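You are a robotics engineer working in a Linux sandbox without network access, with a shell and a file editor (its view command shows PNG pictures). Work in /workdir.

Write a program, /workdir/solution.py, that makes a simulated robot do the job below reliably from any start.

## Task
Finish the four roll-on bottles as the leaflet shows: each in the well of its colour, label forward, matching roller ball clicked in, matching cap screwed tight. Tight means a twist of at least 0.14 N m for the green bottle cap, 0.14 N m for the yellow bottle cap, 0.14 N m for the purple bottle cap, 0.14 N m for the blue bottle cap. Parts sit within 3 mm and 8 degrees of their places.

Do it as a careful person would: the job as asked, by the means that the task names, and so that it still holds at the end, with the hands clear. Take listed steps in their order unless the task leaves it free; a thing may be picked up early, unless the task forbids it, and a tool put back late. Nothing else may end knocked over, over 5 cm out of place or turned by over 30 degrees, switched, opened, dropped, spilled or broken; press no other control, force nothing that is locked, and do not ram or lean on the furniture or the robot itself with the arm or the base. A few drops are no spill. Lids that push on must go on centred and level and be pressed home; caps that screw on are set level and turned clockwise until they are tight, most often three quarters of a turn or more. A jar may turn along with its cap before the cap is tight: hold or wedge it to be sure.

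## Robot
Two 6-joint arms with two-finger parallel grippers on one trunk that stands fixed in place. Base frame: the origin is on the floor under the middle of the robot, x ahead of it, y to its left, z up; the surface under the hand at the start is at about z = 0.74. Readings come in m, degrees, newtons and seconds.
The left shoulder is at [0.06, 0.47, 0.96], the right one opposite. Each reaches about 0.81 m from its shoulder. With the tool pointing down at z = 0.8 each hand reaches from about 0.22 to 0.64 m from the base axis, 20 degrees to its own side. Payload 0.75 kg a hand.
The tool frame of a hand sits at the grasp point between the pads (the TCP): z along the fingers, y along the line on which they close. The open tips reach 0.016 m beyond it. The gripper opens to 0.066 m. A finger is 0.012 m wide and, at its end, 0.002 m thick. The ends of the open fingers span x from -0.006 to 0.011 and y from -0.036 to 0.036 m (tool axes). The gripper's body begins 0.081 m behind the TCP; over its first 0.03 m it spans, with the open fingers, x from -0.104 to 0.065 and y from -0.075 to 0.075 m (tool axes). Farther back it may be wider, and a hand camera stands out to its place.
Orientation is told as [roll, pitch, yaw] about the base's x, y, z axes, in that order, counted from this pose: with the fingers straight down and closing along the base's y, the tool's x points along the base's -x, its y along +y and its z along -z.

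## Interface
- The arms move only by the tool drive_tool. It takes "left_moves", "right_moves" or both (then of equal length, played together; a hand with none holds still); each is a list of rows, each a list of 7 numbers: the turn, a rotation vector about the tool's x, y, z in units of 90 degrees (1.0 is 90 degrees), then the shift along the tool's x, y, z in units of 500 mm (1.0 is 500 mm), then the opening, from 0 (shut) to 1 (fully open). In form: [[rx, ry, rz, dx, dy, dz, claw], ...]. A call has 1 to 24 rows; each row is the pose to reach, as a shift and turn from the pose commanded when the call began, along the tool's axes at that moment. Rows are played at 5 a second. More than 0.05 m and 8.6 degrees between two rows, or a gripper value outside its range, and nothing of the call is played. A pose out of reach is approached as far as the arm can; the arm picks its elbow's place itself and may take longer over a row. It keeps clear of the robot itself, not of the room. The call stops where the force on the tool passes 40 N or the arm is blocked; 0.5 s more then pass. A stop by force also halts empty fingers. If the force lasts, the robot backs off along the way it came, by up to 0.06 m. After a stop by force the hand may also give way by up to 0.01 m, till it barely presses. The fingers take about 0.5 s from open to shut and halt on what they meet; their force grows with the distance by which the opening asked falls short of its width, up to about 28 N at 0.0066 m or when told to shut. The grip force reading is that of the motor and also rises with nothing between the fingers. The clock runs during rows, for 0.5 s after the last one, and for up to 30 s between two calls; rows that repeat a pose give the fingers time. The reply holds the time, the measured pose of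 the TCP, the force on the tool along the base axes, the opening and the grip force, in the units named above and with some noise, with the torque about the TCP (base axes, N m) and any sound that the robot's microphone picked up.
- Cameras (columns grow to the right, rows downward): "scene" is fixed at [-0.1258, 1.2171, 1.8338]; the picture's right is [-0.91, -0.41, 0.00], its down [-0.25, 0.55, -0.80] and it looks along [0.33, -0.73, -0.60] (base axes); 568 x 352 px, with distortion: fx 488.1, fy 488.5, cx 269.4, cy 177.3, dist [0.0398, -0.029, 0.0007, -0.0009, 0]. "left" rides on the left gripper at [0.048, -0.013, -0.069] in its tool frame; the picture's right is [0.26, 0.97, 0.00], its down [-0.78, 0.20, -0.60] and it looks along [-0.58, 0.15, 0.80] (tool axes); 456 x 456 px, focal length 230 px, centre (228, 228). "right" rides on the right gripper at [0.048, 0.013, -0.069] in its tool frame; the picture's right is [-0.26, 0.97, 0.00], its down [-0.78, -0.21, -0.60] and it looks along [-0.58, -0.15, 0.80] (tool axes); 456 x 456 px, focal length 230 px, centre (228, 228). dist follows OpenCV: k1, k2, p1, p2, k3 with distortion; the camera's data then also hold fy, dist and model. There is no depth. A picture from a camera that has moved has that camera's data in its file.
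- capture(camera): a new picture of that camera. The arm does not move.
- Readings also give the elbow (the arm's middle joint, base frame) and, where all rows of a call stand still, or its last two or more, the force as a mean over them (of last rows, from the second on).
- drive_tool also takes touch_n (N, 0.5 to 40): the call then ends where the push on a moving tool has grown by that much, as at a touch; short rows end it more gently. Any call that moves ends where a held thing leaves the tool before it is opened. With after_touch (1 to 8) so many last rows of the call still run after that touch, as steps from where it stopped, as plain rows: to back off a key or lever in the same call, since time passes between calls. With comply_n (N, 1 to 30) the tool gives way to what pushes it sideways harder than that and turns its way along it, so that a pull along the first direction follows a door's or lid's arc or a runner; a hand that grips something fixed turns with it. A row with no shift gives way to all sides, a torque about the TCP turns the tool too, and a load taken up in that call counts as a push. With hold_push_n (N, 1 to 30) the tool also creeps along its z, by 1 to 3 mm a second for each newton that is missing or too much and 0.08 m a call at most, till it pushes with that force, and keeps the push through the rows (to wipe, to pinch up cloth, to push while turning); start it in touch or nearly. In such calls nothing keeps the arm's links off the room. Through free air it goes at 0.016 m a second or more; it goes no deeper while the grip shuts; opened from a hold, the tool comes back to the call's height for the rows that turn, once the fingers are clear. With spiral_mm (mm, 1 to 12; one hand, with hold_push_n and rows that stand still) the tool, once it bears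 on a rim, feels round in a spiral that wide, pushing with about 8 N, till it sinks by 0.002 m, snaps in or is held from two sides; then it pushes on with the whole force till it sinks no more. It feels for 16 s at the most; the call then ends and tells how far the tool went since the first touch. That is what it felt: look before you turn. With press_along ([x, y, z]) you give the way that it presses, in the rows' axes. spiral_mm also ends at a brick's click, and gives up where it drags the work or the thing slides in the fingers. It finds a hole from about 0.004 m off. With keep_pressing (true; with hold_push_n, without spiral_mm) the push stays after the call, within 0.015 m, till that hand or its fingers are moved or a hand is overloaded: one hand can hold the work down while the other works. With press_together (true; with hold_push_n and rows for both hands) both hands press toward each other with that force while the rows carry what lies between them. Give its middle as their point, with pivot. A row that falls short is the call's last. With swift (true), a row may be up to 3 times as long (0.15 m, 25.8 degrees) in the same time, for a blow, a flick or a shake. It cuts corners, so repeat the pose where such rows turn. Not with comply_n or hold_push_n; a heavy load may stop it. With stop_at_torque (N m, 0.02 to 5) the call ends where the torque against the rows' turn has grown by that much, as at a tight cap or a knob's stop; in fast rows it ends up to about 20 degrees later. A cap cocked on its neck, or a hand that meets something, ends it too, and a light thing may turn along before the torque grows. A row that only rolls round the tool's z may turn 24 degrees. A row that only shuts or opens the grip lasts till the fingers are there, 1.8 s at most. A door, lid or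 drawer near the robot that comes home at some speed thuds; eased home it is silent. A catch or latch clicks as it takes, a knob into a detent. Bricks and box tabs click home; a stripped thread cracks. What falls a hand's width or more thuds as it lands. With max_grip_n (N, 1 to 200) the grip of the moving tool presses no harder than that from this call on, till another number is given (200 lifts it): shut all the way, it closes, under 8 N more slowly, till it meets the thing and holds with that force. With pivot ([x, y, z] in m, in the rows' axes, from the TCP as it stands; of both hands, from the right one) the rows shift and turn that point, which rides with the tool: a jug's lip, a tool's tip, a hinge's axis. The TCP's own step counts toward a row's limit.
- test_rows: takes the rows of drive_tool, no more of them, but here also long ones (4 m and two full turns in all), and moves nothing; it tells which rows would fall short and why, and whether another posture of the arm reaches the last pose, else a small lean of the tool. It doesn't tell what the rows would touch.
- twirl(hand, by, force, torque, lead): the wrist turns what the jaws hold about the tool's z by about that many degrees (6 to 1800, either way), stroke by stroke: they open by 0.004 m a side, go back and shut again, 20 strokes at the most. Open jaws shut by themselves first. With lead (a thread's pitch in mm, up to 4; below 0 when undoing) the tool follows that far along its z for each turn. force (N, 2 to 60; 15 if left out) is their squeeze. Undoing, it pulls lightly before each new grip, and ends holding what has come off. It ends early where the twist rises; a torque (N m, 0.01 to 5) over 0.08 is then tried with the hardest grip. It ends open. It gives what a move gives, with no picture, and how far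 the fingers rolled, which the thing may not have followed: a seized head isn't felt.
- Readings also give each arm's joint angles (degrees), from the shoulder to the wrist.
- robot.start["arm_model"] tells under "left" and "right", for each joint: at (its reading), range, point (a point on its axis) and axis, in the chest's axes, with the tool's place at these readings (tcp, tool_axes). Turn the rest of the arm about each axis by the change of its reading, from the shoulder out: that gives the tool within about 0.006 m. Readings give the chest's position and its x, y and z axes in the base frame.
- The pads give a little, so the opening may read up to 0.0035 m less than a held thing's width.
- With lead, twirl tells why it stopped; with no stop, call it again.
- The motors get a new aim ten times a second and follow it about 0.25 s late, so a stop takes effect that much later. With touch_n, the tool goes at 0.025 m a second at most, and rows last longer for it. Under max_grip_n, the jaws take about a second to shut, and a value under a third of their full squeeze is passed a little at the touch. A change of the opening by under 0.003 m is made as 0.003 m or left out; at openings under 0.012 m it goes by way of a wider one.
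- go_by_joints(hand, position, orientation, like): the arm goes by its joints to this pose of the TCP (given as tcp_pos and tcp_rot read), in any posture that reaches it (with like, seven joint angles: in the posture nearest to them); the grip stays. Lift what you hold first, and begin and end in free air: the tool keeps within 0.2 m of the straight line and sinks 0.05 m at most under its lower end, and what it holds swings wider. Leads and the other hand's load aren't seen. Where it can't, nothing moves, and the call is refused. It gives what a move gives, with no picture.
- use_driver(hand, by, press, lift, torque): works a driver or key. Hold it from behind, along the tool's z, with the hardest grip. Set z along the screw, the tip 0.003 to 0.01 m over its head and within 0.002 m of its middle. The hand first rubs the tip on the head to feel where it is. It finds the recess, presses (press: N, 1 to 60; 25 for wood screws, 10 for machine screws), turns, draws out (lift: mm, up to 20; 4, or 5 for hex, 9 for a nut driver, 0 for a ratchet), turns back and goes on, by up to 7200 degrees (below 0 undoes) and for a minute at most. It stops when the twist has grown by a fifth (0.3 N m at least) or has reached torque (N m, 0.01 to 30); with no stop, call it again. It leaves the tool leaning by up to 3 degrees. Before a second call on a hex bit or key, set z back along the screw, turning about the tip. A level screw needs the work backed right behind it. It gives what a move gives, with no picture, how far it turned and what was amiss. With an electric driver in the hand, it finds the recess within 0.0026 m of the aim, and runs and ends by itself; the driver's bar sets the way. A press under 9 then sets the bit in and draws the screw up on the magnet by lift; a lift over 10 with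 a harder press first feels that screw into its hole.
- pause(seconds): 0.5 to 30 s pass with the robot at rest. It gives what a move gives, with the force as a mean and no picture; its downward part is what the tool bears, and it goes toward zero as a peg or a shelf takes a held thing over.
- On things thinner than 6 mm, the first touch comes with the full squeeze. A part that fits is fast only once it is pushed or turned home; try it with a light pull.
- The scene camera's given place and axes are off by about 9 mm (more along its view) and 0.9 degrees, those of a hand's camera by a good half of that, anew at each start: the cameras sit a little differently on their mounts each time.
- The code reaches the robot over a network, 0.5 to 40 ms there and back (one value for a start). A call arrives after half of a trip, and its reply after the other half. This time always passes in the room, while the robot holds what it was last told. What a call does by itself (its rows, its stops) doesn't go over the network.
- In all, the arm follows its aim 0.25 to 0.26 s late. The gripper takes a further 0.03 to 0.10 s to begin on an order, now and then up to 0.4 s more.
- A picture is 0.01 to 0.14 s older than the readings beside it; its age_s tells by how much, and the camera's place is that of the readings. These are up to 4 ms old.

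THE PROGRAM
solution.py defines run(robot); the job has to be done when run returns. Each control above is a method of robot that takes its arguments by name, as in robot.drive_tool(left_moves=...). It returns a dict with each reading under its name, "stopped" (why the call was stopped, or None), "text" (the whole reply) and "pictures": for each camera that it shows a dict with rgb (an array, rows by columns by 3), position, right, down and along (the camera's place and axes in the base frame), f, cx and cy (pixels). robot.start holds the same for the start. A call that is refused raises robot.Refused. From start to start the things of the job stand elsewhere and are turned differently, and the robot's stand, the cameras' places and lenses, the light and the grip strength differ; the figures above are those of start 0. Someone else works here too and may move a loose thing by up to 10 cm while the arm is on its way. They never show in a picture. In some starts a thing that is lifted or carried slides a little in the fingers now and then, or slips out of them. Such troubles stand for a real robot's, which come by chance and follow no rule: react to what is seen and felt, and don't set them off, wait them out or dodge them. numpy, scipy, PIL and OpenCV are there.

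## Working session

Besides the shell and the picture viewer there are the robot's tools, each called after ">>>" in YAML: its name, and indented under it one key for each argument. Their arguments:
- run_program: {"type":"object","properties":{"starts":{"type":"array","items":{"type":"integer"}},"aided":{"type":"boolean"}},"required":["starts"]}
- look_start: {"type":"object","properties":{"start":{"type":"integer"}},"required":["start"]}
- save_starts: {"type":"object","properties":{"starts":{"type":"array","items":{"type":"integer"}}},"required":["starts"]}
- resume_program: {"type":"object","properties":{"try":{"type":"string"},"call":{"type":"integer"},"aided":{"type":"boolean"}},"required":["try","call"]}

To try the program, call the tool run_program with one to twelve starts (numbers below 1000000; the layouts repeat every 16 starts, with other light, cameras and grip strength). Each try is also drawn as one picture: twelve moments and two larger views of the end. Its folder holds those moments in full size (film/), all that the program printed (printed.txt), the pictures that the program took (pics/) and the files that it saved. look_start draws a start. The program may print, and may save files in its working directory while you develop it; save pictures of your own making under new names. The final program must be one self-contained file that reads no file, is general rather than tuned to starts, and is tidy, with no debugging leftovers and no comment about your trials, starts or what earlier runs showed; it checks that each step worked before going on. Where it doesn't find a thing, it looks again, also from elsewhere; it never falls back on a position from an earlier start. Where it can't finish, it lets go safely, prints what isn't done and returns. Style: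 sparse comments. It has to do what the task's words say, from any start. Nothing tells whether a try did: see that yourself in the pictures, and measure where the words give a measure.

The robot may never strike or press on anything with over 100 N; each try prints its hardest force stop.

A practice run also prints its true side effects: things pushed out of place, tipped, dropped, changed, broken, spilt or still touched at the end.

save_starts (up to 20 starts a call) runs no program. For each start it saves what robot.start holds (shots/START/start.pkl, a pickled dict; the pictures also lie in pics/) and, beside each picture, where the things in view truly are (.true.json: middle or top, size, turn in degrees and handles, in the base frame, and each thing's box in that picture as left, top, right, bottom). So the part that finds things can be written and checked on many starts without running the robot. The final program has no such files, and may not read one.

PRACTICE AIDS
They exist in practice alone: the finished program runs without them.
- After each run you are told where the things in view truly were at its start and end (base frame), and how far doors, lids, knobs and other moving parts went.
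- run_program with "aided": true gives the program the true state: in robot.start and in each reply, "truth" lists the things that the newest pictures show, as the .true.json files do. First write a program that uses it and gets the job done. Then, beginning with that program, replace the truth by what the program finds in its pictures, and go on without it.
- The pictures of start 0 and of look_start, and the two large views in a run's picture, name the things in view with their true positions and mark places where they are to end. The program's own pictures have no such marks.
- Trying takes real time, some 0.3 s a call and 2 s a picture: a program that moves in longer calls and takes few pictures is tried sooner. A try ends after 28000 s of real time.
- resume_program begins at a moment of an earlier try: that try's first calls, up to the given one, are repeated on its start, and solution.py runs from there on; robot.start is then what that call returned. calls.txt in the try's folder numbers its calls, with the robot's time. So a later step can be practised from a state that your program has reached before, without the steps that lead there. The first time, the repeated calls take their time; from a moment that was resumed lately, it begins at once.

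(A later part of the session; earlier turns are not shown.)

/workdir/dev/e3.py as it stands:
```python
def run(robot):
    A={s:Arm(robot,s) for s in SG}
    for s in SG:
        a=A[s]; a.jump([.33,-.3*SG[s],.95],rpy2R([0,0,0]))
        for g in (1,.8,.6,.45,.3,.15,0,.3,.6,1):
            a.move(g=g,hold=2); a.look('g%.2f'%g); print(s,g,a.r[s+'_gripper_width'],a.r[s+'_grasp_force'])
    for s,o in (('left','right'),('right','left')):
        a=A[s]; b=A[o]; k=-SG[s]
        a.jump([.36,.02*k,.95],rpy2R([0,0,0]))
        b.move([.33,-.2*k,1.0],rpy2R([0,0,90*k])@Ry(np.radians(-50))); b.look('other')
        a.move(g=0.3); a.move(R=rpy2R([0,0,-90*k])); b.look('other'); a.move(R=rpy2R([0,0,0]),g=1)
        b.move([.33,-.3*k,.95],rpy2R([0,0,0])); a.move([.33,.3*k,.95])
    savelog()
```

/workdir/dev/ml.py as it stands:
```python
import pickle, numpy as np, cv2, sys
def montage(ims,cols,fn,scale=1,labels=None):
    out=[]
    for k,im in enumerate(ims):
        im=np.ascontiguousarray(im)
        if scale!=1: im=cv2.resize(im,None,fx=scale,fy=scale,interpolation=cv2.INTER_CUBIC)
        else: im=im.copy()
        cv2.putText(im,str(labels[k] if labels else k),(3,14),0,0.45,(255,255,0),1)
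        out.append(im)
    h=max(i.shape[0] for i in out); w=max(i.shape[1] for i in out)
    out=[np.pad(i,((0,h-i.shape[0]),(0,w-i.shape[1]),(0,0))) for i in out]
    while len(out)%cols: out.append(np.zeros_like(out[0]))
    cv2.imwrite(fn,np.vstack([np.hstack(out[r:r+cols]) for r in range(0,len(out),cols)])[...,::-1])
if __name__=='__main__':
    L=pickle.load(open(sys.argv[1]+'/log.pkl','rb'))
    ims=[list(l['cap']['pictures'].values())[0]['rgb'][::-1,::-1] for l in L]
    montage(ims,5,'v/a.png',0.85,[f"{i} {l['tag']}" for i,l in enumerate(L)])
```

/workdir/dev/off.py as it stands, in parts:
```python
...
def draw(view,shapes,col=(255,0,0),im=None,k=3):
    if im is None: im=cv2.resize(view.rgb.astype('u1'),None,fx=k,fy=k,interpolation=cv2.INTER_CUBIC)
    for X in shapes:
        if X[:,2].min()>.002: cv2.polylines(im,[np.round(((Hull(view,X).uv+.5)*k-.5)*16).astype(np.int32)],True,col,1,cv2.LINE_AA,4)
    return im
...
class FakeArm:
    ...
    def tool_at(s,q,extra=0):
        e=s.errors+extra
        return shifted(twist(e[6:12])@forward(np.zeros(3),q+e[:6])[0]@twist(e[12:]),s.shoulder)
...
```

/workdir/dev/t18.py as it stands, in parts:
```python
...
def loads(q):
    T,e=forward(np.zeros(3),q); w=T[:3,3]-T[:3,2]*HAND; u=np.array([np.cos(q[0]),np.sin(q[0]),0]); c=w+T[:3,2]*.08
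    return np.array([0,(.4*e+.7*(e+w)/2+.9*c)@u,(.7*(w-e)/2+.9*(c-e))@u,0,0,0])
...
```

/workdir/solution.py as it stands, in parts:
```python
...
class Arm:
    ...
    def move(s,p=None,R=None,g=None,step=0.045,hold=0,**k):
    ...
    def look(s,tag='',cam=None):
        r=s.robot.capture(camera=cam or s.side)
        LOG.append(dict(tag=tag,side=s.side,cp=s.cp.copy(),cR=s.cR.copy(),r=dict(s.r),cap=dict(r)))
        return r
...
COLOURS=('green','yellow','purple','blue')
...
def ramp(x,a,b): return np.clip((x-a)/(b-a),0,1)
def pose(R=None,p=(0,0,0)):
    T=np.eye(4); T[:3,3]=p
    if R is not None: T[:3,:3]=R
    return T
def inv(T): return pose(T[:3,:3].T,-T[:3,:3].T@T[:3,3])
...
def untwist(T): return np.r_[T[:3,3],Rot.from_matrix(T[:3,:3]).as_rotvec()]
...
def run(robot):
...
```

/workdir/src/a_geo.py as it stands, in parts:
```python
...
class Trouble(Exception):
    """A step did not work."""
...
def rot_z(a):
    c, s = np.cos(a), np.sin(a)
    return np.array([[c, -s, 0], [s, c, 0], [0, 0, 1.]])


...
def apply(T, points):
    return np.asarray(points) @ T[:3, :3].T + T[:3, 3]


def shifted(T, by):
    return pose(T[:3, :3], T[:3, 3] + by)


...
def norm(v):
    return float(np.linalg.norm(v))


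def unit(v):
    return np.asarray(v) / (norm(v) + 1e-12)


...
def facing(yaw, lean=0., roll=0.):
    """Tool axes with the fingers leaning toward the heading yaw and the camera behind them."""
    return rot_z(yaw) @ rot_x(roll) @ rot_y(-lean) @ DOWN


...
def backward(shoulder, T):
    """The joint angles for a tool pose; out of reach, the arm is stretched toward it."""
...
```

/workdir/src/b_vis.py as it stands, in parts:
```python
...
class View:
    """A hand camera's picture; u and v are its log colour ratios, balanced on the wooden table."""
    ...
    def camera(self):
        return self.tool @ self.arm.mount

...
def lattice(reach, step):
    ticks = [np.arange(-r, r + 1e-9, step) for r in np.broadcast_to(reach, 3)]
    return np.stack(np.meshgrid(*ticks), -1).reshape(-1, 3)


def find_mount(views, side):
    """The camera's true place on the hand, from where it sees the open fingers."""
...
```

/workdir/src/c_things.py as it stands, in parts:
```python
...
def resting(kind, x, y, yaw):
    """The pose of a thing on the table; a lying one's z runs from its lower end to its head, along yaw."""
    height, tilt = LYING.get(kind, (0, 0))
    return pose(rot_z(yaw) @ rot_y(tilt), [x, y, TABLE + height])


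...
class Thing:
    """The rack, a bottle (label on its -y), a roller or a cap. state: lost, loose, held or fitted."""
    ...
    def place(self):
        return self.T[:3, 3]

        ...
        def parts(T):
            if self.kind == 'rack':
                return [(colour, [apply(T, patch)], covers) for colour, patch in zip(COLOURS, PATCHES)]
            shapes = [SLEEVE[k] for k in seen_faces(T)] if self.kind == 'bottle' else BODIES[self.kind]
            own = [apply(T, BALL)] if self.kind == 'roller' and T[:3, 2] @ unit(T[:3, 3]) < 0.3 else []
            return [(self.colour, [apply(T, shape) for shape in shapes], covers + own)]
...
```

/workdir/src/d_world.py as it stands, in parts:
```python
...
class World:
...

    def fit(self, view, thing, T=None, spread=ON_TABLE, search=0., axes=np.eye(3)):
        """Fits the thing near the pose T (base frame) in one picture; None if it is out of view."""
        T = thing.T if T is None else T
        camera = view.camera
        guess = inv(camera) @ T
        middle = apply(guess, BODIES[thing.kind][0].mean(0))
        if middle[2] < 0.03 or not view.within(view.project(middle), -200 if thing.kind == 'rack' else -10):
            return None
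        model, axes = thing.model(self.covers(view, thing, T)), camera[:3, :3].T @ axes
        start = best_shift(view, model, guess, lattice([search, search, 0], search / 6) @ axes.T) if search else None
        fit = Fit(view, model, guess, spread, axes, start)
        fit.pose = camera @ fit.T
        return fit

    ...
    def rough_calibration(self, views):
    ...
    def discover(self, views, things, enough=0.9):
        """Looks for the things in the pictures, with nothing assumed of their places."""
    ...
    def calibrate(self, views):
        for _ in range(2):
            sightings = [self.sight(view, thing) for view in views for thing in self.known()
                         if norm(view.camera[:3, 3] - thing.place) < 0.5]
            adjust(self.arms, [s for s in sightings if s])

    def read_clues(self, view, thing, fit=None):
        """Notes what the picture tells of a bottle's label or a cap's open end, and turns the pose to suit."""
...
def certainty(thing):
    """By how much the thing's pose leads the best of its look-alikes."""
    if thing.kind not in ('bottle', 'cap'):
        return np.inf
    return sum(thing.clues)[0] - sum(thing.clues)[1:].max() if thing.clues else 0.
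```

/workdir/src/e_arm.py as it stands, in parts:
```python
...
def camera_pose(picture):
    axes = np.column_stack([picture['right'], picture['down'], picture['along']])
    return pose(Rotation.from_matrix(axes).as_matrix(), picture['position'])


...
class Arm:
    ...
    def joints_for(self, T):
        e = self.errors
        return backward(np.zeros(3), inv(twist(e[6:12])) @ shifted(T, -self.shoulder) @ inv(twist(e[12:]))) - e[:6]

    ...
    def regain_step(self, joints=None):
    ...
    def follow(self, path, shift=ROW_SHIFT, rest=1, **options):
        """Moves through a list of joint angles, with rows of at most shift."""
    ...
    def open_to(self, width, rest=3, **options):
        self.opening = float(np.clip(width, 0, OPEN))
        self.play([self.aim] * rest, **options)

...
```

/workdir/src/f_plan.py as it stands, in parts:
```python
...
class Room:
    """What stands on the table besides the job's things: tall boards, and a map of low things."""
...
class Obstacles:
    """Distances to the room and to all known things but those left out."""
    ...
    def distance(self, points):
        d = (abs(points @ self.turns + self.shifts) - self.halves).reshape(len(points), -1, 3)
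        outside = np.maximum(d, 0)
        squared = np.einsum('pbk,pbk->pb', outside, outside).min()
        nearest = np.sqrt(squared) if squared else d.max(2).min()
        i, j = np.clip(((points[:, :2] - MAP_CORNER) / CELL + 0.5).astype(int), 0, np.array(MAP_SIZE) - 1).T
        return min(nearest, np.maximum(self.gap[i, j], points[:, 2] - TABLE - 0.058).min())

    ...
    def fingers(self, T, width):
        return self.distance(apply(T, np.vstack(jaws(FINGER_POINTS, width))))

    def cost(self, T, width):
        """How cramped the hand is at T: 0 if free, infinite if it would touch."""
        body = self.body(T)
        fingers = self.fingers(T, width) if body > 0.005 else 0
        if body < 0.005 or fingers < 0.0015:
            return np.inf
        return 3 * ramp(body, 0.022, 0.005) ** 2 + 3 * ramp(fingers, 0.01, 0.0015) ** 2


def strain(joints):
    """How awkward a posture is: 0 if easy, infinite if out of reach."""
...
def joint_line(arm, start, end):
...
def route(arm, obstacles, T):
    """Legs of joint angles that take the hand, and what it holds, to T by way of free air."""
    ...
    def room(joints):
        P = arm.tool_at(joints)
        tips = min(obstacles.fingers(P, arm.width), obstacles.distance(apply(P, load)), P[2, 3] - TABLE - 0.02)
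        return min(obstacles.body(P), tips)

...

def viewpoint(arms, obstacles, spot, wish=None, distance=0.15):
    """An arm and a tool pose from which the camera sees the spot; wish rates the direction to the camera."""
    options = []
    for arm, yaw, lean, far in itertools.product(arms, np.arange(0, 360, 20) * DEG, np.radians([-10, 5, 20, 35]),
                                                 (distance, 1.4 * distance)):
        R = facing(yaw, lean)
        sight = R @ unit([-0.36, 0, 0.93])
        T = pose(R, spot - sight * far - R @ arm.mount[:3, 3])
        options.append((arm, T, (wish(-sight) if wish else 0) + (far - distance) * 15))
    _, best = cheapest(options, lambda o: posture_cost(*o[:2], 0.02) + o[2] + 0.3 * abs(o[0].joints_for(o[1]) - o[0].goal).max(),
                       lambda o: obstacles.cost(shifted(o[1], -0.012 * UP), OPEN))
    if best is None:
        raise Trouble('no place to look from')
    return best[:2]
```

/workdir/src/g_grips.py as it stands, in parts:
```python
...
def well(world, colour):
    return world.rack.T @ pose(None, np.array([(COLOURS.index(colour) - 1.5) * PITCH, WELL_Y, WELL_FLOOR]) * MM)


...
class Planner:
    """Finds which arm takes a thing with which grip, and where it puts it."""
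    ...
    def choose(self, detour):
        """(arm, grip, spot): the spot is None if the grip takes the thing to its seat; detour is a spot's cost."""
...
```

```bash
cd /workdir && python3 - <<'E'
s=open('src/f_plan.py').read()
s=s.replace("""        fingers = self.fingers(T, width) if body > 0.005 else 0
        if body < 0.005 or fingers < 0.0015:
            return np.inf
        return 3 * ramp(body, 0.022, 0.005) ** 2 + 3 * ramp(fingers, 0.01, 0.0015) ** 2""","""        fingers = self.fingers(T, width) if body > 0.003 else -1
        if fingers < -0.001:
            return np.inf
        return 5 * ramp(body, 0.022, 0.003) ** 3 + 6 * ramp(fingers, 0.01, -0.001) ** 3""")
open('src/f_plan.py','w').write(s)
E
python3 dev/t21.py 7
cat > src/h_hands.py <<'E'
# ---------------------------------------------------------------- looking, taking and putting down

SURVEY = ((0.30, 0.28, 0.94, 0, -10), (0.43, 0.29, 0.93, 10, 10), (0.47, 0.30, 0.92, 50, 20), (0.41, 0.13, 0.93, 80, 0),
          (0.30, 0.12, 0.93, 95, 10), (0.43, 0.08, 0.93, 0, 15), (0.36, 0.12, 0.93, 0, 50), (0.29, 0.04, 0.94, 0, 0),
          (0.42, 0.22, 0.93, -90, 10), (0.47, 0.20, 0.93, -100, 45), (0.47, 0.22, 0.93, -165, -10))
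IN_HAND = np.array([3 * MM, 0.7 * MM, 3 * MM, 2 * DEG, 6 * DEG, 2 * DEG])


class Changed(Trouble):
    """A thing is not where it was."""


class Hands:
    def __init__(self, robot):
        self.robot = robot
        self.arms = [Arm(robot, side) for side in SIDES]
        self.world = World(self.arms)

    def rest_pose(self, arm):
        return pose(DOWN, [0.27, 0.45 * SIDES[arm.side], 1.02])

    def survey(self):
        """Pictures the table from all round, and finds from that the things and the arms' own errors."""
        world, views = self.world, []
        for arm in self.arms:
            arm.regain_step(arm.joints_for(self.rest_pose(arm)))
        for arm in self.arms:
            sign, own = SIDES[arm.side], []
            for x, y, z, yaw, lean in SURVEY:
                T = pose(facing(yaw * sign * DEG, lean * DEG), [x, y * sign, z])
                arm.follow(joint_line(arm, arm.goal, arm.joints_for(T)), rest=2)
                own.append(arm.look())
            arm.follow(joint_line(arm, arm.goal, arm.joints_for(self.rest_pose(arm))))
            arm.mount, _ = find_mount(own, arm.side)
            views += own
        world.rough_calibration(views)
        world.discover(views, [world.rack, *world.parts.values()])
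        world.calibrate(views)
        for thing, view in itertools.product(world.known(), views):
            world.read_clues(view, thing)
        world.room = Room(world, views)
        self.busy = None

    def travel(self, arm, T, without=()):
        """Takes the hand to T through free air, after the other hand has made room."""
        if self.busy not in (None, arm):
            self.park()
        self.busy = arm
        legs = route(arm, Obstacles(self.world, without), T)
        if not arm.in_step:
            if len(legs) > 1:
                arm.follow(legs.pop(0), 0.03)
            arm.regain_step()
        arm.trim = np.zeros(6)
        if not arm.follow([joints for leg in legs for joints in leg + leg[-1:] * 2], rest=0):
            raise Trouble(f'the arm was stopped: {arm.reply["stopped"]}')

    def park(self):
        if self.busy:
            self.travel(self.busy, self.rest_pose(self.busy))
            self.busy = None

    def look_at(self, spot, wish=None, distance=0.15):
        arm, T = viewpoint(self.arms, Obstacles(self.world), spot, wish, distance, self.busy)
        arm.opening = OPEN
        self.travel(arm, T)
        return arm.look()

    def refit(self, view, thing, search=6 * MM):
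        """Measures a thing on the table anew; returns its pose as this picture has it, or None."""
        for reach in (0, search):
            fit = self.world.fit(view, thing, search=reach)
            if fit and fit.good > 0.6 and fit.seen > 40:
                seen = Thing(thing.kind, T=fit.pose)
                thing.T = resting(thing.kind, *seen.place[:2], seen.yaw)
                self.world.read_clues(view, thing, fit)
                return pose(thing.T[:3, :3], seen.place)

    def find(self, thing, views=()):
        """Searches for a thing, from its last known place outward."""
        last = np.array([0.42, 0.]) if thing.T is None else thing.place[:2]
        spots = sorted(itertools.product((0.3, 0.44, 0.58), np.linspace(-0.32, 0.32, 5)), key=lambda spot: norm(spot - last))
        thing.state, views = 'lost', list(views)
        for spot in [None, last, *spots]:
            if spot is not None:
                try:
                    views.append(self.look_at(np.append(spot, TABLE), lambda eye: 3 * (1 - eye[2]), 0.21))
                except Trouble:
                    continue
            self.world.discover(views[-4:], [thing], 0.6)
            if thing.state == 'loose':
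                for view in views:
                    self.world.read_clues(view, thing)
                return
        raise Trouble(f'the {thing} cannot be found')

    def examine(self, thing):
        """Looks until it is sure where a bottle's label or a cap's open end is."""
        tried = []
        for _ in range(6):
            if certainty(thing) >= 1:
                return
            known = sum(thing.clues) if thing.clues else np.zeros(4)
            if thing.kind == 'bottle':
                sides = [thing.T[:3, :3] @ rot_z((k - 1) * np.pi / 2)[:, 0] for k in range(4) if known[k] > known.max() - 1]
                spot = thing.place + 0.03 * UP
            else:
                sides, spot = [thing.T[:3, 2], -thing.T[:3, 2]], thing.place
            eyes = [unit(side + 0.9 * UP) for side in sides]

            def wish(eye):
                hidden = Obstacles(self.world, [thing]).distance(spot + np.outer(np.arange(0.02, 0.12, 0.01), eye)) < 0.008
                return 12 * (1 - max(eye @ best for best in eyes)) + 4 * hidden + 3 * sum(eye @ old > 0.95 for old in tried)

            view = self.look_at(spot, wish, 0.125)
            tried.append(unit(view.camera[:3, 3] - spot))
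            if self.refit(view, thing) is None:
                self.find(thing, [view])
        if certainty(thing) <= 0:
            raise Trouble(f'cannot tell which way the {thing} faces')

    def feel_in_hand(self, arm, view):
        """Measures how the held thing sits in the fingers; returns whether it was seen there."""
        thing = arm.held
        for reach in (0, 6 * MM):
            fit = self.world.fit(view, thing, view.tool @ arm.grasp, IN_HAND, reach, view.tool[:3, :3], across=(1, 0, 1))
            if fit and fit.good > 0.55 and fit.seen > 30:
                arm.grasp, thing.T = inv(view.tool) @ fit.pose, fit.pose
                return True
        return False

    def take(self, arm, thing, grip):
        arm.opening = OPEN
        planned = thing.T
        self.travel(arm, shifted(planned @ inv(grip.grasp), 0.05 * UP))
        view = arm.look()
        seen = self.refit(view, thing)
        if seen is None:
            self.find(thing, [view])
        if seen is None or norm(untwist(inv(planned) @ thing.T)[3:]) > 12 * DEG:
            raise Changed(f'the {thing} has moved')
        arm.opening = grip.width + WIDER_TO_TAKE
        tool = seen @ inv(grip.grasp)
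        arm.move(shifted(tool, 0.025 * UP), learn=True)
        arm.move(shifted(tool, 0.008 * UP), 0.05, learn=True)
        arm.move(tool, 0.04)
        arm.open_to(0, 1)
        if not grip.width - 5 * MM < arm.width < grip.width + 4 * MM:
            arm.open_to(grip.width + WIDER_TO_TAKE)
            arm.move(shifted(tool, 0.05 * UP))
            raise Changed(f'the fingers missed the {thing}')
        grasp = inv(arm.tool) @ seen
        grasp[:3, 3] += grip.grasp[1, 3] * np.array([0, 1, 0]) - grasp[1, 3] * np.array([0, 1, 0])
        arm.held, arm.grasp, thing.state = thing, pose(grip.grasp[:3, :3], grasp[:3, 3]), 'held'
        arm.move(shifted(tool, 0.04 * UP))
        self.feel_in_hand(arm, arm.look())

    def let_go(self, arm, rise=0.05):
        thing, tool = arm.held, arm.tool
        thing.T = tool @ arm.grasp
        arm.open_to(arm.width + 2 * MM + WIDER_TO_LEAVE, 1)
        arm.held = arm.grasp = None
        thing.state = 'loose'
        arm.move(shifted(tool, rise * UP))

    def put_down(self, arm, spot):
        thing = arm.held
        tool = spot @ inv(arm.grasp)
        self.travel(arm, shifted(tool, 0.04 * UP))
        arm.move(shifted(tool, 0.012 * UP), learn=True)
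        arm.move(shifted(tool, -0.001 * UP), 0.04)
        self.let_go(arm)
        thing.T = resting(thing.kind, *thing.place[:2], thing.yaw)

    def fetch(self, thing):
        """Takes the thing so that it can be seated, by way of the table if need be; returns the arm."""
        detour = 2.5
        for _ in range(8):
            if thing.state == 'lost':
                self.find(thing)
            self.examine(thing)
            arm, grip, spot = Planner(self.world, thing).choose(detour)
            try:
                self.take(arm, thing, grip)
                if spot is None:
                    return arm
                self.put_down(arm, spot)
                detour += 2
            except Changed as change:
                print(change)
        raise Trouble(f'no good grip on the {thing}')


E
cat > src/i_job.py <<'E'
# ---------------------------------------------------------------- the job

class Job(Hands):
    def set_bottle(self, colour):
        world = self.world
        bottle = world.parts['bottle', colour]
        arm = self.fetch(bottle)
        self.travel(arm, shifted(well(world, colour) @ inv(arm.grasp), 0.055 * UP))
        view = arm.look()
        self.feel_in_hand(arm, view)
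        self.refit(view, world.rack)
        tool = well(world, colour) @ inv(arm.grasp)
        arm.move(shifted(tool, 0.04 * UP), learn=True)
        arm.move(shifted(tool, 0.028 * UP), 0.05, learn=True)
        arm.look()
        arm.move(shifted(tool, 0.014 * UP), 0.04)
        arm.move(shifted(tool, -0.001 * UP), 0.04)
        self.let_go(arm)
        bottle.state, bottle.T = 'fitted', well(world, colour)
        arm.look()


E
python3 - <<'E'
s=open('/workdir/src/d_world.py').read()
s=s.replace("search=0., axes=np.eye(3)):","search=0., axes=np.eye(3), across=(1, 1, 0)):").replace("lattice([search, search, 0], search / 6)","lattice(search * np.array(across), search / 6)")
open('/workdir/src/d_world.py','w').write(s)
s=open('/workdir/src/f_plan.py').read()
s=s.replace("def viewpoint(arms, obstacles, spot, wish=None, distance=0.15):","def viewpoint(arms, obstacles, spot, wish, distance, busy):")
s=s.replace("""        options.append((arm, T, (wish(-sight) if wish else 0) + (far - distance) * 15))""","""        if strain(arm.joints_for(T)) < np.inf:
            options.append((arm, T, wish(-sight) + (far - distance) * 20 + 0.5 * (arm is not busy)))""")
open('/workdir/src/f_plan.py','w').write(s)
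s=open('/workdir/src/h_hands.py').read()
s=s.replace("def look_at(self, spot, wish=None, distance=0.15):","def look_at(self, spot, wish, distance):")
s=s.replace("""            eyes = [unit(side + 0.9 * UP) for side in sides]
""","""            eyes, others = [unit(side + 0.9 * UP) for side in sides], Obstacles(self.world, [thing])
""").replace("hidden = Obstacles(self.world, [thing]).distance(","hidden = others.distance(")
open('/workdir/src/h_hands.py','w').write(s)
E
cat > dev/z_dev.py <<'E'
# ---- dev only
import pickle, time, sys, traceback, os, copy
class Spy:
    def __init__(s,robot): s.r=robot; s.n=0; s.start=robot.start; s.Refused=robot.Refused; s.log=[]; s.truth={}; s.job=None; s.note(robot.start)
    def note(s,r):
        for t in r.get('truth') or []: s.truth[t['name']]=t
    def __getattr__(s,name):
        f=getattr(s.r,name)
        def call(**k):
            s.n+=1; fr=[f'{x.name}:{x.lineno}' for x in traceback.extract_stack()[:-1] if 'solution' in x.filename or x.filename==__file__][1:]
            try: r=f(**k)
            except s.Refused as e:
                print('REFUSED',s.n,name,e); s.n-=1; raise
            s.note(r); e=dict(n=s.n,name=name,args=k,stack=fr,reply={a:b for a,b in r.items() if a not in('pictures',)})
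            if name=='capture':
                e['pic']={a:b for a,b in r['pictures'][k['camera']].items() if a!='rgb'}
            if s.job is not None:
                e['things']={str(t):(t.state,t.T) for t in [s.job.world.rack,*s.job.world.parts.values()]}
                e['arms']={a.side:dict(goal=a.goal,grasp=a.grasp,held=str(a.held) if a.held else None,width=a.width,trim=a.trim,joints=a.joints,errors=a.errors,mount=a.mount,told=a.told_mount,way=a.way) for a in s.job.arms}
            s.log.append(e)
            if r.get('stopped') or 'sound' in r['text'].lower() or VERBOSE: print('   #%d'%s.n,name,fr[-3:],'|',' ; '.join(l for l in r['text'].split('\n') if not l.startswith(('left_','right_','chest','time_s'))))
            return r
        return call
VERBOSE=False
def _state(o): return {k:v for k,v in o.__dict__.items() if k not in('robot','reply')}
def freeze(job):
    W=job.world; th=[W.rack,*W.parts.values()]
    return dict(arms=[{**_state(a),'held':th.index(a.held) if a.held else None} for a in job.arms],things=[dict(t.__dict__) for t in th],room=dict(W.room.__dict__),
                job={k:(job.arms.index(v) if k=='busy' and v else v) for k,v in job.__dict__.items() if k not in('robot','arms','world')})
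def thaw(S,robot,cls):
    job=cls.__new__(cls); job.robot=robot; job.arms=[Arm.__new__(Arm) for _ in 'lr']; W=job.world=World(job.arms); th=[W.rack,*W.parts.values()]
    for t,d in zip(th,S['things']): t.__dict__.update(d)
    for a,d in zip(job.arms,S['arms']): a.__dict__.update(d); a.robot=robot; a.held=None if d['held'] is None else th[d['held']]
    W.room=Room.__new__(Room); W.room.__dict__.update(S['room']); job.__dict__.update(S['job']); job.busy=None if S['job']['busy'] is None else job.arms[S['job']['busy']]
    return job
def mark(job,tag):
    s=job.robot; print('== %s call %d t %.0f cpu %.0f'%(tag,s.n,s.log[-1]['reply'].get('time_s',0) if s.log else 0,time.process_time()))
    pickle.dump(dict(freeze(job),n=s.n),open('state_%d.pkl'%s.n,'wb'))
def dev(robot,body,resume=None):
    s=Spy(robot); np.set_printoptions(precision=1,suppress=True,linewidth=200)
    try:
        if resume:
            S=pickle.loads(resume); s.n=S['n']; job=thaw(S,s,Job)
        else: job=Job(s)
        s.job=job; body(job)
    except Exception: traceback.print_exc(file=sys.stdout)
    finally: pickle.dump(s.log,open('log.pkl','wb'))
E
cat > dev/mk.py <<'E'
import sys,glob,base64,zlib
# mk.py body.py [state.pkl]
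s=''.join(open(f).read() for f in sorted(glob.glob('/workdir/src/[a-x]_*.py')))+open('/workdir/dev/z_dev.py').read()+open(sys.argv[1]).read()
if len(sys.argv)>2: s+='\nimport base64,zlib\nRESUME=zlib.decompress(base64.b64decode(%r))\n'%base64.b64encode(zlib.compress(open(sys.argv[2],'rb').read()))
else: s+='\nRESUME=None\n'
s+='def run(robot): dev(robot,body,RESUME)\n'
open('/workdir/solution.py','w').write(s); compile(s,'solution.py','exec')
E
cat > dev/b1.py <<'E'
def body(job):
    print(os.getcwd(),os.path.exists('/workdir/src'))
    job.survey(); mark(job,'survey')
    print([str(t) for t in job.world.parts.values() if t.state=='lost'])
    for c in COLOURS:
        job.set_bottle(c); mark(job,c+' bottle')
    job.park()
E
python3 dev/mk.py dev/b1.py
```

```text
7
   early green roller L3.3(19/0,19)
   early blue cap R2.2(-36/-10,-36)
    gb:L2.0(-25/0,-25)[0s]  yb:R0.1(19/0,19)[0s]  pb:L2.6(10/0,10)>R0.1(4/0,4)[0s]  bb:L2.5(14/0,14)>R0.0(0/0,0)[0s]
    gr:R3.3(-17/10,79)[0s]  yr:L4.4(0/0,0)>R0.7(-34/0,60)[1s]  pr:R0.8(-29/0,65)[0s]  br:R1.5(-14/0,80)[0s]
    gc:R0.6(29/0,-60)[0s]  yc:R1.2(-14/0,75)[0s]  pc:R0.9(25/0,-65)[0s]  bc:R2.9(-29/0,-29)>R0.3(35/0,-55)[1s]
```

>>> run_program:
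  starts: [0,1]
  aided: true

```text
start 0: the program ran to its end; ended at 172 s after 114 calls; force stops 0; side effects: ro bottle3 is still touched; picture: runs/008_start0/film.png
truly, at the start (base frame, m): bottle rack middle [0.466, 0.049, 0.756], turned -91.0 degrees; green roll-on bottle middle [0.382, 0.087, 0.777], turned -26.0 degrees; yellow roll-on bottle middle [0.431, -0.139, 0.777], turned 155.0 degrees; purple roll-on bottle middle [0.322, 0.28, 0.777], turned 37.0 degrees; blue roll-on bottle middle [0.558, 0.153, 0.777], turned -100.0 degrees; green roller ball insert middle [0.571, -0.195, 0.748], turned -18.0 degrees; green bottle cap middle [0.509, -0.134, 0.752], turned 77.0 degrees; yellow roller ball insert middle [0.309, -0.077, 0.749], turned -117.0 degrees; yellow bottle cap middle [0.308, 0.012, 0.752], turned 50.0 degrees; purple roller ball insert middle [0.37, 0.171, 0.749], turned -48.0 degrees; purple bottle cap middle [0.331, -0.264, 0.752], turned -41.0 degrees; blue roller ball insert middle [0.497, 0.268, 0.748], turned -138.0 degrees; blue bottle cap middle [0.563, -0.267, 0.752], turned 157.0 degrees; roller holder middle [0.575, 0.01, 0.746], turned -90.0 degrees; brass collar middle [0.435, -0.335, 0.747], turned -90.0 degrees; warmer chimney middle [0.34, -0.37, 0.767], turned -90.0 degrees
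truly, at the end (base frame, m): bottle rack middle [0.466, 0.049, 0.756], turned -91.0 degrees; green roll-on bottle middle [0.473, 0.131, 0.787], turned -91.0 degrees; yellow roll-on bottle middle [0.472, 0.076, 0.787], turned -91.0 degrees; blue roll-on bottle middle [0.559, 0.152, 0.819], turned -100.0 degrees; green roller ball insert middle [0.571, -0.195, 0.748], turned -18.0 degrees; green bottle cap middle [0.509, -0.134, 0.752], turned 77.0 degrees; yellow roller ball insert middle [0.309, -0.077, 0.749], turned -117.0 degrees; yellow bottle cap middle [0.308, 0.012, 0.752], turned 50.0 degrees; purple roller ball insert middle [0.37, 0.171, 0.749], turned -48.0 degrees; purple bottle cap middle [0.331, -0.264, 0.752], turned -41.0 degrees; blue roller ball insert middle [0.497, 0.268, 0.748], turned -138.0 degrees; blue bottle cap middle [0.563, -0.267, 0.752], turned 157.0 degrees; roller holder middle [0.575, 0.01, 0.746], turned -90.0 degrees; roll-on leaflet middle [0.737, 0.01, 0.873], turned -90.0 degrees; warmer chimney middle [0.34, -0.37, 0.767], turned -90.0 degrees; tea light middle [0.33, -0.46, 0.748], turned -90.0 degrees
/workdir/runs/008_start0 True
== survey call 48 t 70 cpu 19
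[]
== green bottle call 66 t 0 cpu 19
== yellow bottle call 86 t 0 cpu 20
== purple bottle call 106 t 0 cpu 21
Traceback (most recent call last):
  File "solution.py", line 1489, in dev
    s.job=job; body(job)
               ~~~~^^^^^
  File "solution.py", line 1497, in body
    job.set_bottle(c); mark(job,c+' bottle')
    ~~~~~~~~~~~~~~^^^
  File "solution.py", line 1430, in set_bottle
    self.travel(arm, shifted(well(world, colour) @ inv(arm.grasp), 0.055 * UP))
    ~~~~~~~~~~~^^^^^^^^^^^^^^^^^^^^^^^^^^^^^^^^^^^^^^^^^^^^^^^^^^^^^^^^^^^^^^^^
  File "solution.py", line 1278, in travel
    legs = route(arm, Obstacles(self.world, without), T)
  File "solution.py", line 1061, in route
    raise Trouble('no free way for the arm')
<run_path>.Trouble: no free way for the arm

start 1: the program ran to its end; ended at 306 s after 185 calls; force stops 0; side effects: none; picture: runs/008_start1/film.png
truly, at the start (base frame, m): bottle rack middle [0.455, -0.058, 0.756], turned -90.0 degrees; green roll-on bottle middle [0.34, -0.043, 0.777], turned -12.0 degrees; yellow roll-on bottle middle [0.675, 0.22, 0.777], turned -41.0 degrees; purple roll-on bottle middle [0.439, 0.229, 0.777], turned 44.0 degrees; blue roll-on bottle middle [0.333, 0.198, 0.777], turned 49.0 degrees; green roller ball insert middle [0.394, 0.175, 0.748], turned 129.0 degrees; green bottle cap middle [0.352, -0.246, 0.752], turned -87.0 degrees; yellow roller ball insert middle [0.545, 0.189, 0.749], turned -134.0 degrees; yellow bottle cap middle [0.545, -0.249, 0.752], turned -145.0 degrees; purple roller ball insert middle [0.457, -0.228, 0.749], turned 107.0 degrees; purple bottle cap middle [0.298, -0.302, 0.752], turned 123.0 degrees; blue roller ball insert middle [0.529, 0.103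, 0.748], turned 83.0 degrees; blue bottle cap middle [0.316, 0.04, 0.752], turned 19.0 degrees; warmer chimney middle [0.34, -0.42, 0.767], turned -90.0 degrees; brass collar middle [0.435, -0.385, 0.747], turned -90.0 degrees; melting cup middle [0.54, -0.415, 0.762], turned -90.0 degrees
truly, at the end (base frame, m): bottle rack middle [0.455, -0.058, 0.756], turned -90.0 degrees; green roll-on bottle middle [0.46, 0.024, 0.787], turned -90.0 degrees; yellow roll-on bottle middle [0.461, -0.03, 0.787], turned -89.0 degrees; purple roll-on bottle middle [0.462, -0.085, 0.787], turned -90.0 degrees; blue roll-on bottle middle [0.462, -0.14, 0.787], turned -90.0 degrees; green roller ball insert middle [0.394, 0.175, 0.748], turned 129.0 degrees; green bottle cap middle [0.352, -0.246, 0.752], turned -87.0 degrees; yellow roller ball insert middle [0.545, 0.189, 0.749], turned -134.0 degrees; yellow bottle cap middle [0.545, -0.249, 0.752], turned -145.0 degrees; purple roller ball insert middle [0.457, -0.228, 0.749], turned 107.0 degrees; purple bottle cap middle [0.298, -0.302, 0.752], turned 123.0 degrees; blue roller ball insert middle [0.529, 0.103, 0.748], turned 83.0 degrees; blue bottle cap middle [0.316, 0.04, 0.752], turned 19.0 degrees; warmer chimney middle [0.34, -0.42, 0.767], turned -90.0 degrees; tea light middle [0.33, -0.51, 0.748], turned -90.0 degrees; brass collar middle [0.435, -0.385, 0.747], turned -90.0 degrees
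/workdir/runs/008_start1 True
== survey call 48 t 72 cpu 18
[]
== green bottle call 66 t 0 cpu 18
== yellow bottle call 84 t 0 cpu 19
the purple bottle has moved
== purple bottle call 151 t 0 cpu 24
== blue bottle call 184 t 0 cpu 25
```

```bash
cd /workdir && cat > dev/lv.py <<'E'
# lv.py run from to [p]  : lists calls; with p draws the pictures
exec(open('/workdir/dev/off.py').read())
import os
class LA(Arm):
    def __init__(s,side,d): s.side=side; s.shoulder=np.array([.06,.47*SIDES[side],.96]); s.errors=d['errors']; s.mount=d['mount']; s.told_mount=d['told']; s.grasp=d['grasp']; s.held=None; s.goal=d['goal']; s.width=d['width']; s.joints=d['joints']
def load(run): return pickle.load(open(f'/workdir/runs/{run}/log.pkl','rb'))
def picfile(run,e):
    f=f"/workdir/runs/{run}/pics/{e['n']+1:03d}_{e['args']['camera']}.png"
    if not os.path.exists(f):
        fs=sorted(glob.glob(f"/workdir/runs/{run}/pics/*_*.png"),key=lambda f:int(os.path.basename(f).split('_')[0])); caps=[x['n'] for x in load(run) if x['name']=='capture']; f=fs[len(fs)-len(caps)+caps.index(e['n'])]
    return f
def view_of(run,e,later=None):
    s=e['args']['camera']; a=LA(s,(later or e)['arms'][s]); p=dict(e['pic'],rgb=cv2.imread(picfile(run,e))[...,::-1])
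    return View(p,a,backward(a.shoulder,camera_pose(p)@inv(a.told_mount)),e['arms'][s]['width'])
def world_of(e,arms=None):
    W=World(arms or [LA(s,e['arms'][s]) for s in SIDES])
    for t in [W.rack,*W.parts.values()]: t.state,t.T=e['things'][str(t)]
    return W
def side_of(e): return e['args'].get('hand') or e['args'].get('camera') or ('left' if 'left_moves' in e['args'] else 'right')
def overlay(run,e,nxt,k=2):
    v=view_of(run,e); W=world_of(nxt); im=None; d=nxt['arms'][v.arm.side]
    for t in W.known():
        T=v.tool@d['grasp'] if d['held']==str(t) else t.T
        sh=PATCHES if t.kind=='rack' else BODIES[t.kind]
        im=draw(v,[apply(inv(v.camera)@T,s) for s in sh],(255,0,0) if t.state!='held' else (0,255,255),im,k)
    return im[::-1,::-1]
if __name__=='__main__':
    run=sys.argv[1]; L=load(run); a,b=int(sys.argv[2]),int(sys.argv[3]); ims=[]; lab=[]; np.set_printoptions(precision=1)
    for i,e in enumerate(L):
        if not a<=e['n']<=b: continue
        s=side_of(e); r=e['reply']; st='/'.join(x.split(':')[0] for x in e['stack'][2:] if not x.startswith(('play','follow','call')))
        if e['name']=='capture':
            if 'p' not in sys.argv[4:]: print(e['n'],'LOOK',s,st)
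            else: ims.append(overlay(run,e,L[min(i+1,len(L)-1)])); lab.append('%d %s'%(e['n'],st[-40:]))
        elif 'p' not in sys.argv[4:]:
            A=LA(s,e['arms'][s]); A.note(r); G=A.tool_at(A.goal); T=A.tool
            print(e['n'],s[0],st[-44:],len(e['args'].get(s+'_moves',[])),'t%.0f'%r['time_s'],'p',(T[:3,3]-[0,0,TABLE])/MM,'err',(T-G)[:3,3]/MM,'%.1f'%(norm(untwist(inv(G)@T)[3:])/DEG),'F',A.force,'Tz %.2f'%A.torque[2],'w%.1f'%(A.width/MM),'g%.0f'%r[s+'_grasp_force'],r['stopped'] or '')
    if ims:
        n=len(ims); cols=2 if n<=4 else 3 if n<=9 else 4 if n<=16 else 5
        montage(ims,cols,'/workdir/v/a.png',min(1,1800/cols/912),lab)
E
python3 dev/lv.py 008_start0 48 114
```

```text
48 r survey 24 t70 p [ 269.5 -449.8  279.8] err [-0.3  0.1 -0.2] 0.4 F [3.6 0.4 1.6] Tz 0.02 w65.9 g0 
49 l set_bottle/fetch/take/travel 16 t91 p [388.8  89.1  97.4] err [-1.2 -1.7  1.4] 0.4 F [-3.8  4.2  0.7] Tz 0.01 w65.9 g0 
50 LOOK left set_bottle/fetch/take/look
51 l set_bottle/fetch/take/move 3 t92 p [387.4  89.9  69.7] err [-2.9 -0.7 -1.3] 0.3 F [0.3 0.4 1.1] Tz 0.03 w42.9 g0 
52 l set_bottle/fetch/take/move 3 t93 p [390.1  90.9  53.6] err [-0.1  0.3 -0.5] 0.4 F [0.  0.5 2.3] Tz 0.01 w42.9 g0 
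53 l set_bottle/fetch/take/move 3 t94 p [391.3  90.   46.9] err [ 1.  -0.6  0.8] 0.2 F [0.3 0.  1.2] Tz 0.05 w42.9 g0 
54 l set_bottle/fetch/take/open_to 1 t95 p [391.5  90.3  46.5] err [ 1.2 -0.3  0.4] 0.3 F [ 0.2 -0.2  4.6] Tz 0.03 w29.3 g28 
55 l set_bottle/fetch/take/move 4 t96 p [390.9  90.9  86.1] err [0.6 0.3 0.1] 0.4 F [-0.1 -0.5 -4.8] Tz 0.03 w29.3 g28 
56 LOOK left set_bottle/fetch/take/look
57 l set_bottle/travel 18 t100 p [479.2 132.5 107. ] err [-0.4  0.  -2.9] 0.3 F [-3.8  2.1 -0.2] Tz 0.01 w29.3 g28 
58 LOOK left set_bottle/look
59 l set_bottle/move 2 t102 p [478.5 132.   95.1] err [-0.7  0.4  0.1] 0.2 F [ 1.  -0.6  1.2] Tz -0.04 w29.3 g28 
60 l set_bottle/move 3 t103 p [478.4 131.3  82.4] err [-0.8 -0.3 -0.5] 0.2 F [ 1.4 -0.3  1.5] Tz 0.02 w29.3 g28 
61 LOOK left set_bottle/look
62 l set_bottle/move 3 t104 p [480.7 132.4  68.2] err [ 1.6  0.7 -0.7] 0.3 F [0.4 0.4 1.5] Tz 0.00 w29.3 g28 
63 l set_bottle/move 3 t105 p [480.8 132.6  56.6] err [1.7 0.9 2.7] 0.4 F [ 0.   1.8 11.6] Tz 0.05 w29.3 g28 
64 l set_bottle/let_go/open_to 1 t107 p [480.5 132.6  57. ] err [1.4 1.  3.1] 0.3 F [ 2.4 -0.9  0.6] Tz -0.01 w40.2 g0 
65 l set_bottle/let_go/move 4 t108 p [482.  133.2 106.5] err [ 1.4  0.5 -0.2] 0.5 F [ 1.  -1.1 -2.7] Tz 0.01 w40.2 g0 
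66 LOOK left set_bottle/look
67 l set_bottle/fetch/take/travel/park/travel 15 t112 p [271.1 451.3 280.8] err [1.3 1.2 0.8] 0.3 F [ 3.6 -1.7  1.1] Tz -0.02 w40.2 g0 
68 r set_bottle/fetch/take/travel 16 t116 p [ 438.4 -129.9   96.4] err [-2.1  4.  -0.7] 0.3 F [-3.8 -3.4  1.5] Tz -0.12 w65.9 g0 
69 LOOK right set_bottle/fetch/take/look
70 r set_bottle/fetch/take/move 3 t117 p [ 437.2 -132.3   70.7] err [-2.6  0.4 -2. ] 0.2 F [1.1 1.1 2.1] Tz -0.15 w42.9 g0 
71 r set_bottle/fetch/take/move 3 t118 p [ 440.  -130.9   55.8] err [0.3 1.8 0.1] 0.2 F [-2.9 -4.3  2.3] Tz -0.15 w42.9 g0 
72 r set_bottle/fetch/take/move 2 t119 p [ 441.2 -130.4   49.9] err [1.5 2.2 2.2] 0.4 F [-1.  -1.2  1.3] Tz -0.13 w42.9 g0 
73 r set_bottle/fetch/take/open_to 1 t120 p [ 441.4 -130.3   49.9] err [1.7 2.3 2.2] 0.5 F [-1.  -1.6  2.2] Tz -0.10 w29.3 g28 
74 r set_bottle/fetch/take/move 4 t121 p [ 439.7 -134.7   86.8] err [-0.  -2.1 -0.9] 0.4 F [ 3.9  4.7 -3.2] Tz 0.14 w29.3 g28 
75 LOOK right set_bottle/fetch/take/look
76 r set_bottle/travel 24 t127 p [468.6  42.7 145.9] err [ -9.7 -41.1  33.6] 34.0 F [-7.6 -7.4 -0.9] Tz 0.02 w29.3 g28 
77 r set_bottle/travel 13 t130 p [478.2  79.3 103.4] err [-0.1 -4.5 -8.8] 1.2 F [-7. -7.  1.] Tz 0.07 w29.3 g28 
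78 LOOK right set_bottle/look
79 r set_bottle/move 2 t131 p [478.9  85.   99.9] err [ 0.3 -0.1  1.6] 0.1 F [ 7.8  7.8 -2.4] Tz 0.11 w29.3 g28 
80 r set_bottle/move 4 t132 p [479.1  84.4  82.2] err [ 0.5 -0.8 -4.1] 0.4 F [-0.1  0.3  2. ] Tz 0.08 w29.3 g28 
81 LOOK right set_bottle/look
82 r set_bottle/move 3 t133 p [479.1  84.6  78.6] err [ 0.5 -0.5  6.3] 0.7 F [ -8.4 -10.9  11. ] Tz -0.05 w29.3 g28 
83 r set_bottle/move 3 t134 p [479.6  90.6  79.3] err [ 0.9  5.5 22. ] 1.8 F [-11.5 -12.2  15. ] Tz 0.04 w29.3 g28 
84 r set_bottle/let_go/open_to 1 t135 p [480.5  87.   61.7] err [1.8 1.9 4.3] 0.6 F [ 0.3 -0.9  0.4] Tz 0.09 w40.2 g0 
85 r set_bottle/let_go/move 5 t137 p [480.3  90.6 131. ] err [ 0.9 -0.1  1.7] 0.5 F [ 2.4  2.6 -3.1] Tz -0.09 w40.2 g0 
86 LOOK right set_bottle/look
87 r set_bottle/fetch/take/travel/park/travel 19 t141 p [ 269.8 -450.1  281. ] err [-0.  -0.2  1. ] 0.3 F [3.9 0.9 0.5] Tz -0.01 w40.2 g0 
88 l set_bottle/fetch/take/travel 10 t144 p [324.1 287.3  94.6] err [-3.2  1.9 -3. ] 0.2 F [ 1.1 -1.1  1.9] Tz 0.08 w65.9 g0 
89 LOOK left set_bottle/fetch/take/look
90 l set_bottle/fetch/take/move 3 t145 p [325.8 286.2  70.7] err [-2.1  0.5 -1.8] 0.0 F [ 0.6 -1.4  1.4] Tz 0.09 w42.9 g0 
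91 l set_bottle/fetch/take/move 3 t146 p [327.5 286.3  55.8] err [-0.4  0.6  0.4] 0.3 F [-0.5  0.3  1.9] Tz 0.14 w42.9 g0 
92 l set_bottle/fetch/take/move 3 t147 p [327.4 285.8  47.3] err [-0.4  0.2 -0.1] 0.3 F [-0.5  0.5  2.3] Tz 0.04 w42.9 g0 
93 l set_bottle/fetch/take/open_to 1 t148 p [328.6 286.1  47. ] err [ 0.8  0.4 -0.4] 0.2 F [-0.7 -1.1  4.1] Tz 0.10 w29.3 g28 
94 l set_bottle/fetch/take/move 4 t150 p [330.  286.1  88.1] err [2.1 0.4 0.7] 0.3 F [-0.1  0.7 -5.4] Tz -0.06 w29.3 g28 
95 LOOK left set_bottle/fetch/take/look
96 l set_bottle/travel 24 t155 p [475.7  44.4 153.5] err [-3.2 19.1 42.9] 14.4 F [-7.2  6.5 -2.8] Tz 0.03 w29.3 g28 
97 l set_bottle/travel 8 t157 p [478.7  27.  106.3] err [-0.2  1.8 -4.4] 0.5 F [-3.   2.6  0.6] Tz -0.03 w29.3 g28 
98 LOOK left set_bottle/look
99 l set_bottle/move 2 t158 p [478.8  24.5  90.9] err [ 0.2  1.9 -4.8] 0.5 F [-4.4  4.5  0.7] Tz 0.00 w29.3 g29 
100 l set_bottle/move 3 t159 p [479.8  22.7  86.2] err [1.2 0.1 2.6] 0.2 F [ 1.2 -0.9  1. ] Tz -0.01 w29.3 g28 
101 LOOK left set_bottle/look
102 l set_bottle/move 3 t160 p [479.4  23.2  69.2] err [ 0.8  0.6 -0.5] 0.3 F [-2.7  3.6  1.6] Tz 0.05 w29.3 g28 
103 l set_bottle/move 3 t162 p [479.5  23.5  57.9] err [0.9 0.9 3.2] 0.3 F [1.1 0.2 7.8] Tz 0.00 w29.3 g28 
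104 l set_bottle/let_go/open_to 1 t164 p [479.6  23.5  58. ] err [1.  0.9 3.3] 0.3 F [ 0.4 -1.   1. ] Tz 0.00 w40.2 g0 
105 l set_bottle/let_go/move 5 t165 p [479.8  23.2 108.1] err [ 0.6 -0.4  0.2] 0.4 F [ 1.6 -0.5 -2.3] Tz 0.03 w40.2 g0 
106 LOOK left set_bottle/look
107 l set_bottle/fetch/take/travel 6 t167 p [564.7 162.1  97.6] err [ 1.8  3.  -0.3] 0.5 F [10.1 -4.1 -2.8] Tz -0.08 w65.9 g0 
108 LOOK left set_bottle/fetch/take/look
109 l set_bottle/fetch/take/move 3 t168 p [564.2 160.9  74.9] err [1.3 1.5 0.1] 0.3 F [ 1.3 -0.1  1.7] Tz -0.05 w42.9 g0 
110 l set_bottle/fetch/take/move 3 t169 p [561.2 162.2  53.6] err [-1.7  2.8 -4.2] 0.8 F [-7.2  3.8  1.7] Tz 0.03 w42.9 g0 
111 l set_bottle/fetch/take/move 2 t170 p [563.3 158.7  48.6] err [ 0.4 -0.7 -1.2] 0.2 F [-2.4  0.6  1.7] Tz -0.10 w42.9 g0 
112 l set_bottle/fetch/take/open_to 1 t171 p [563.4 158.7  48.6] err [ 0.5 -0.7 -1.2] 0.2 F [-4.1  2.3  2.6] Tz -0.02 w29.3 g28 
113 l set_bottle/fetch/take/move 4 t172 p [564.4 157.7  91. ] err [ 1.5 -1.7  1.2] 0.6 F [ 1.1  0.5 -3.7] Tz 0.07 w29.3 g28 
114 LOOK left set_bottle/fetch/take/look
```

```bash
cd /workdir && python3 dev/lv.py 008_start0 48 114 p
```

```text
(no output)
```

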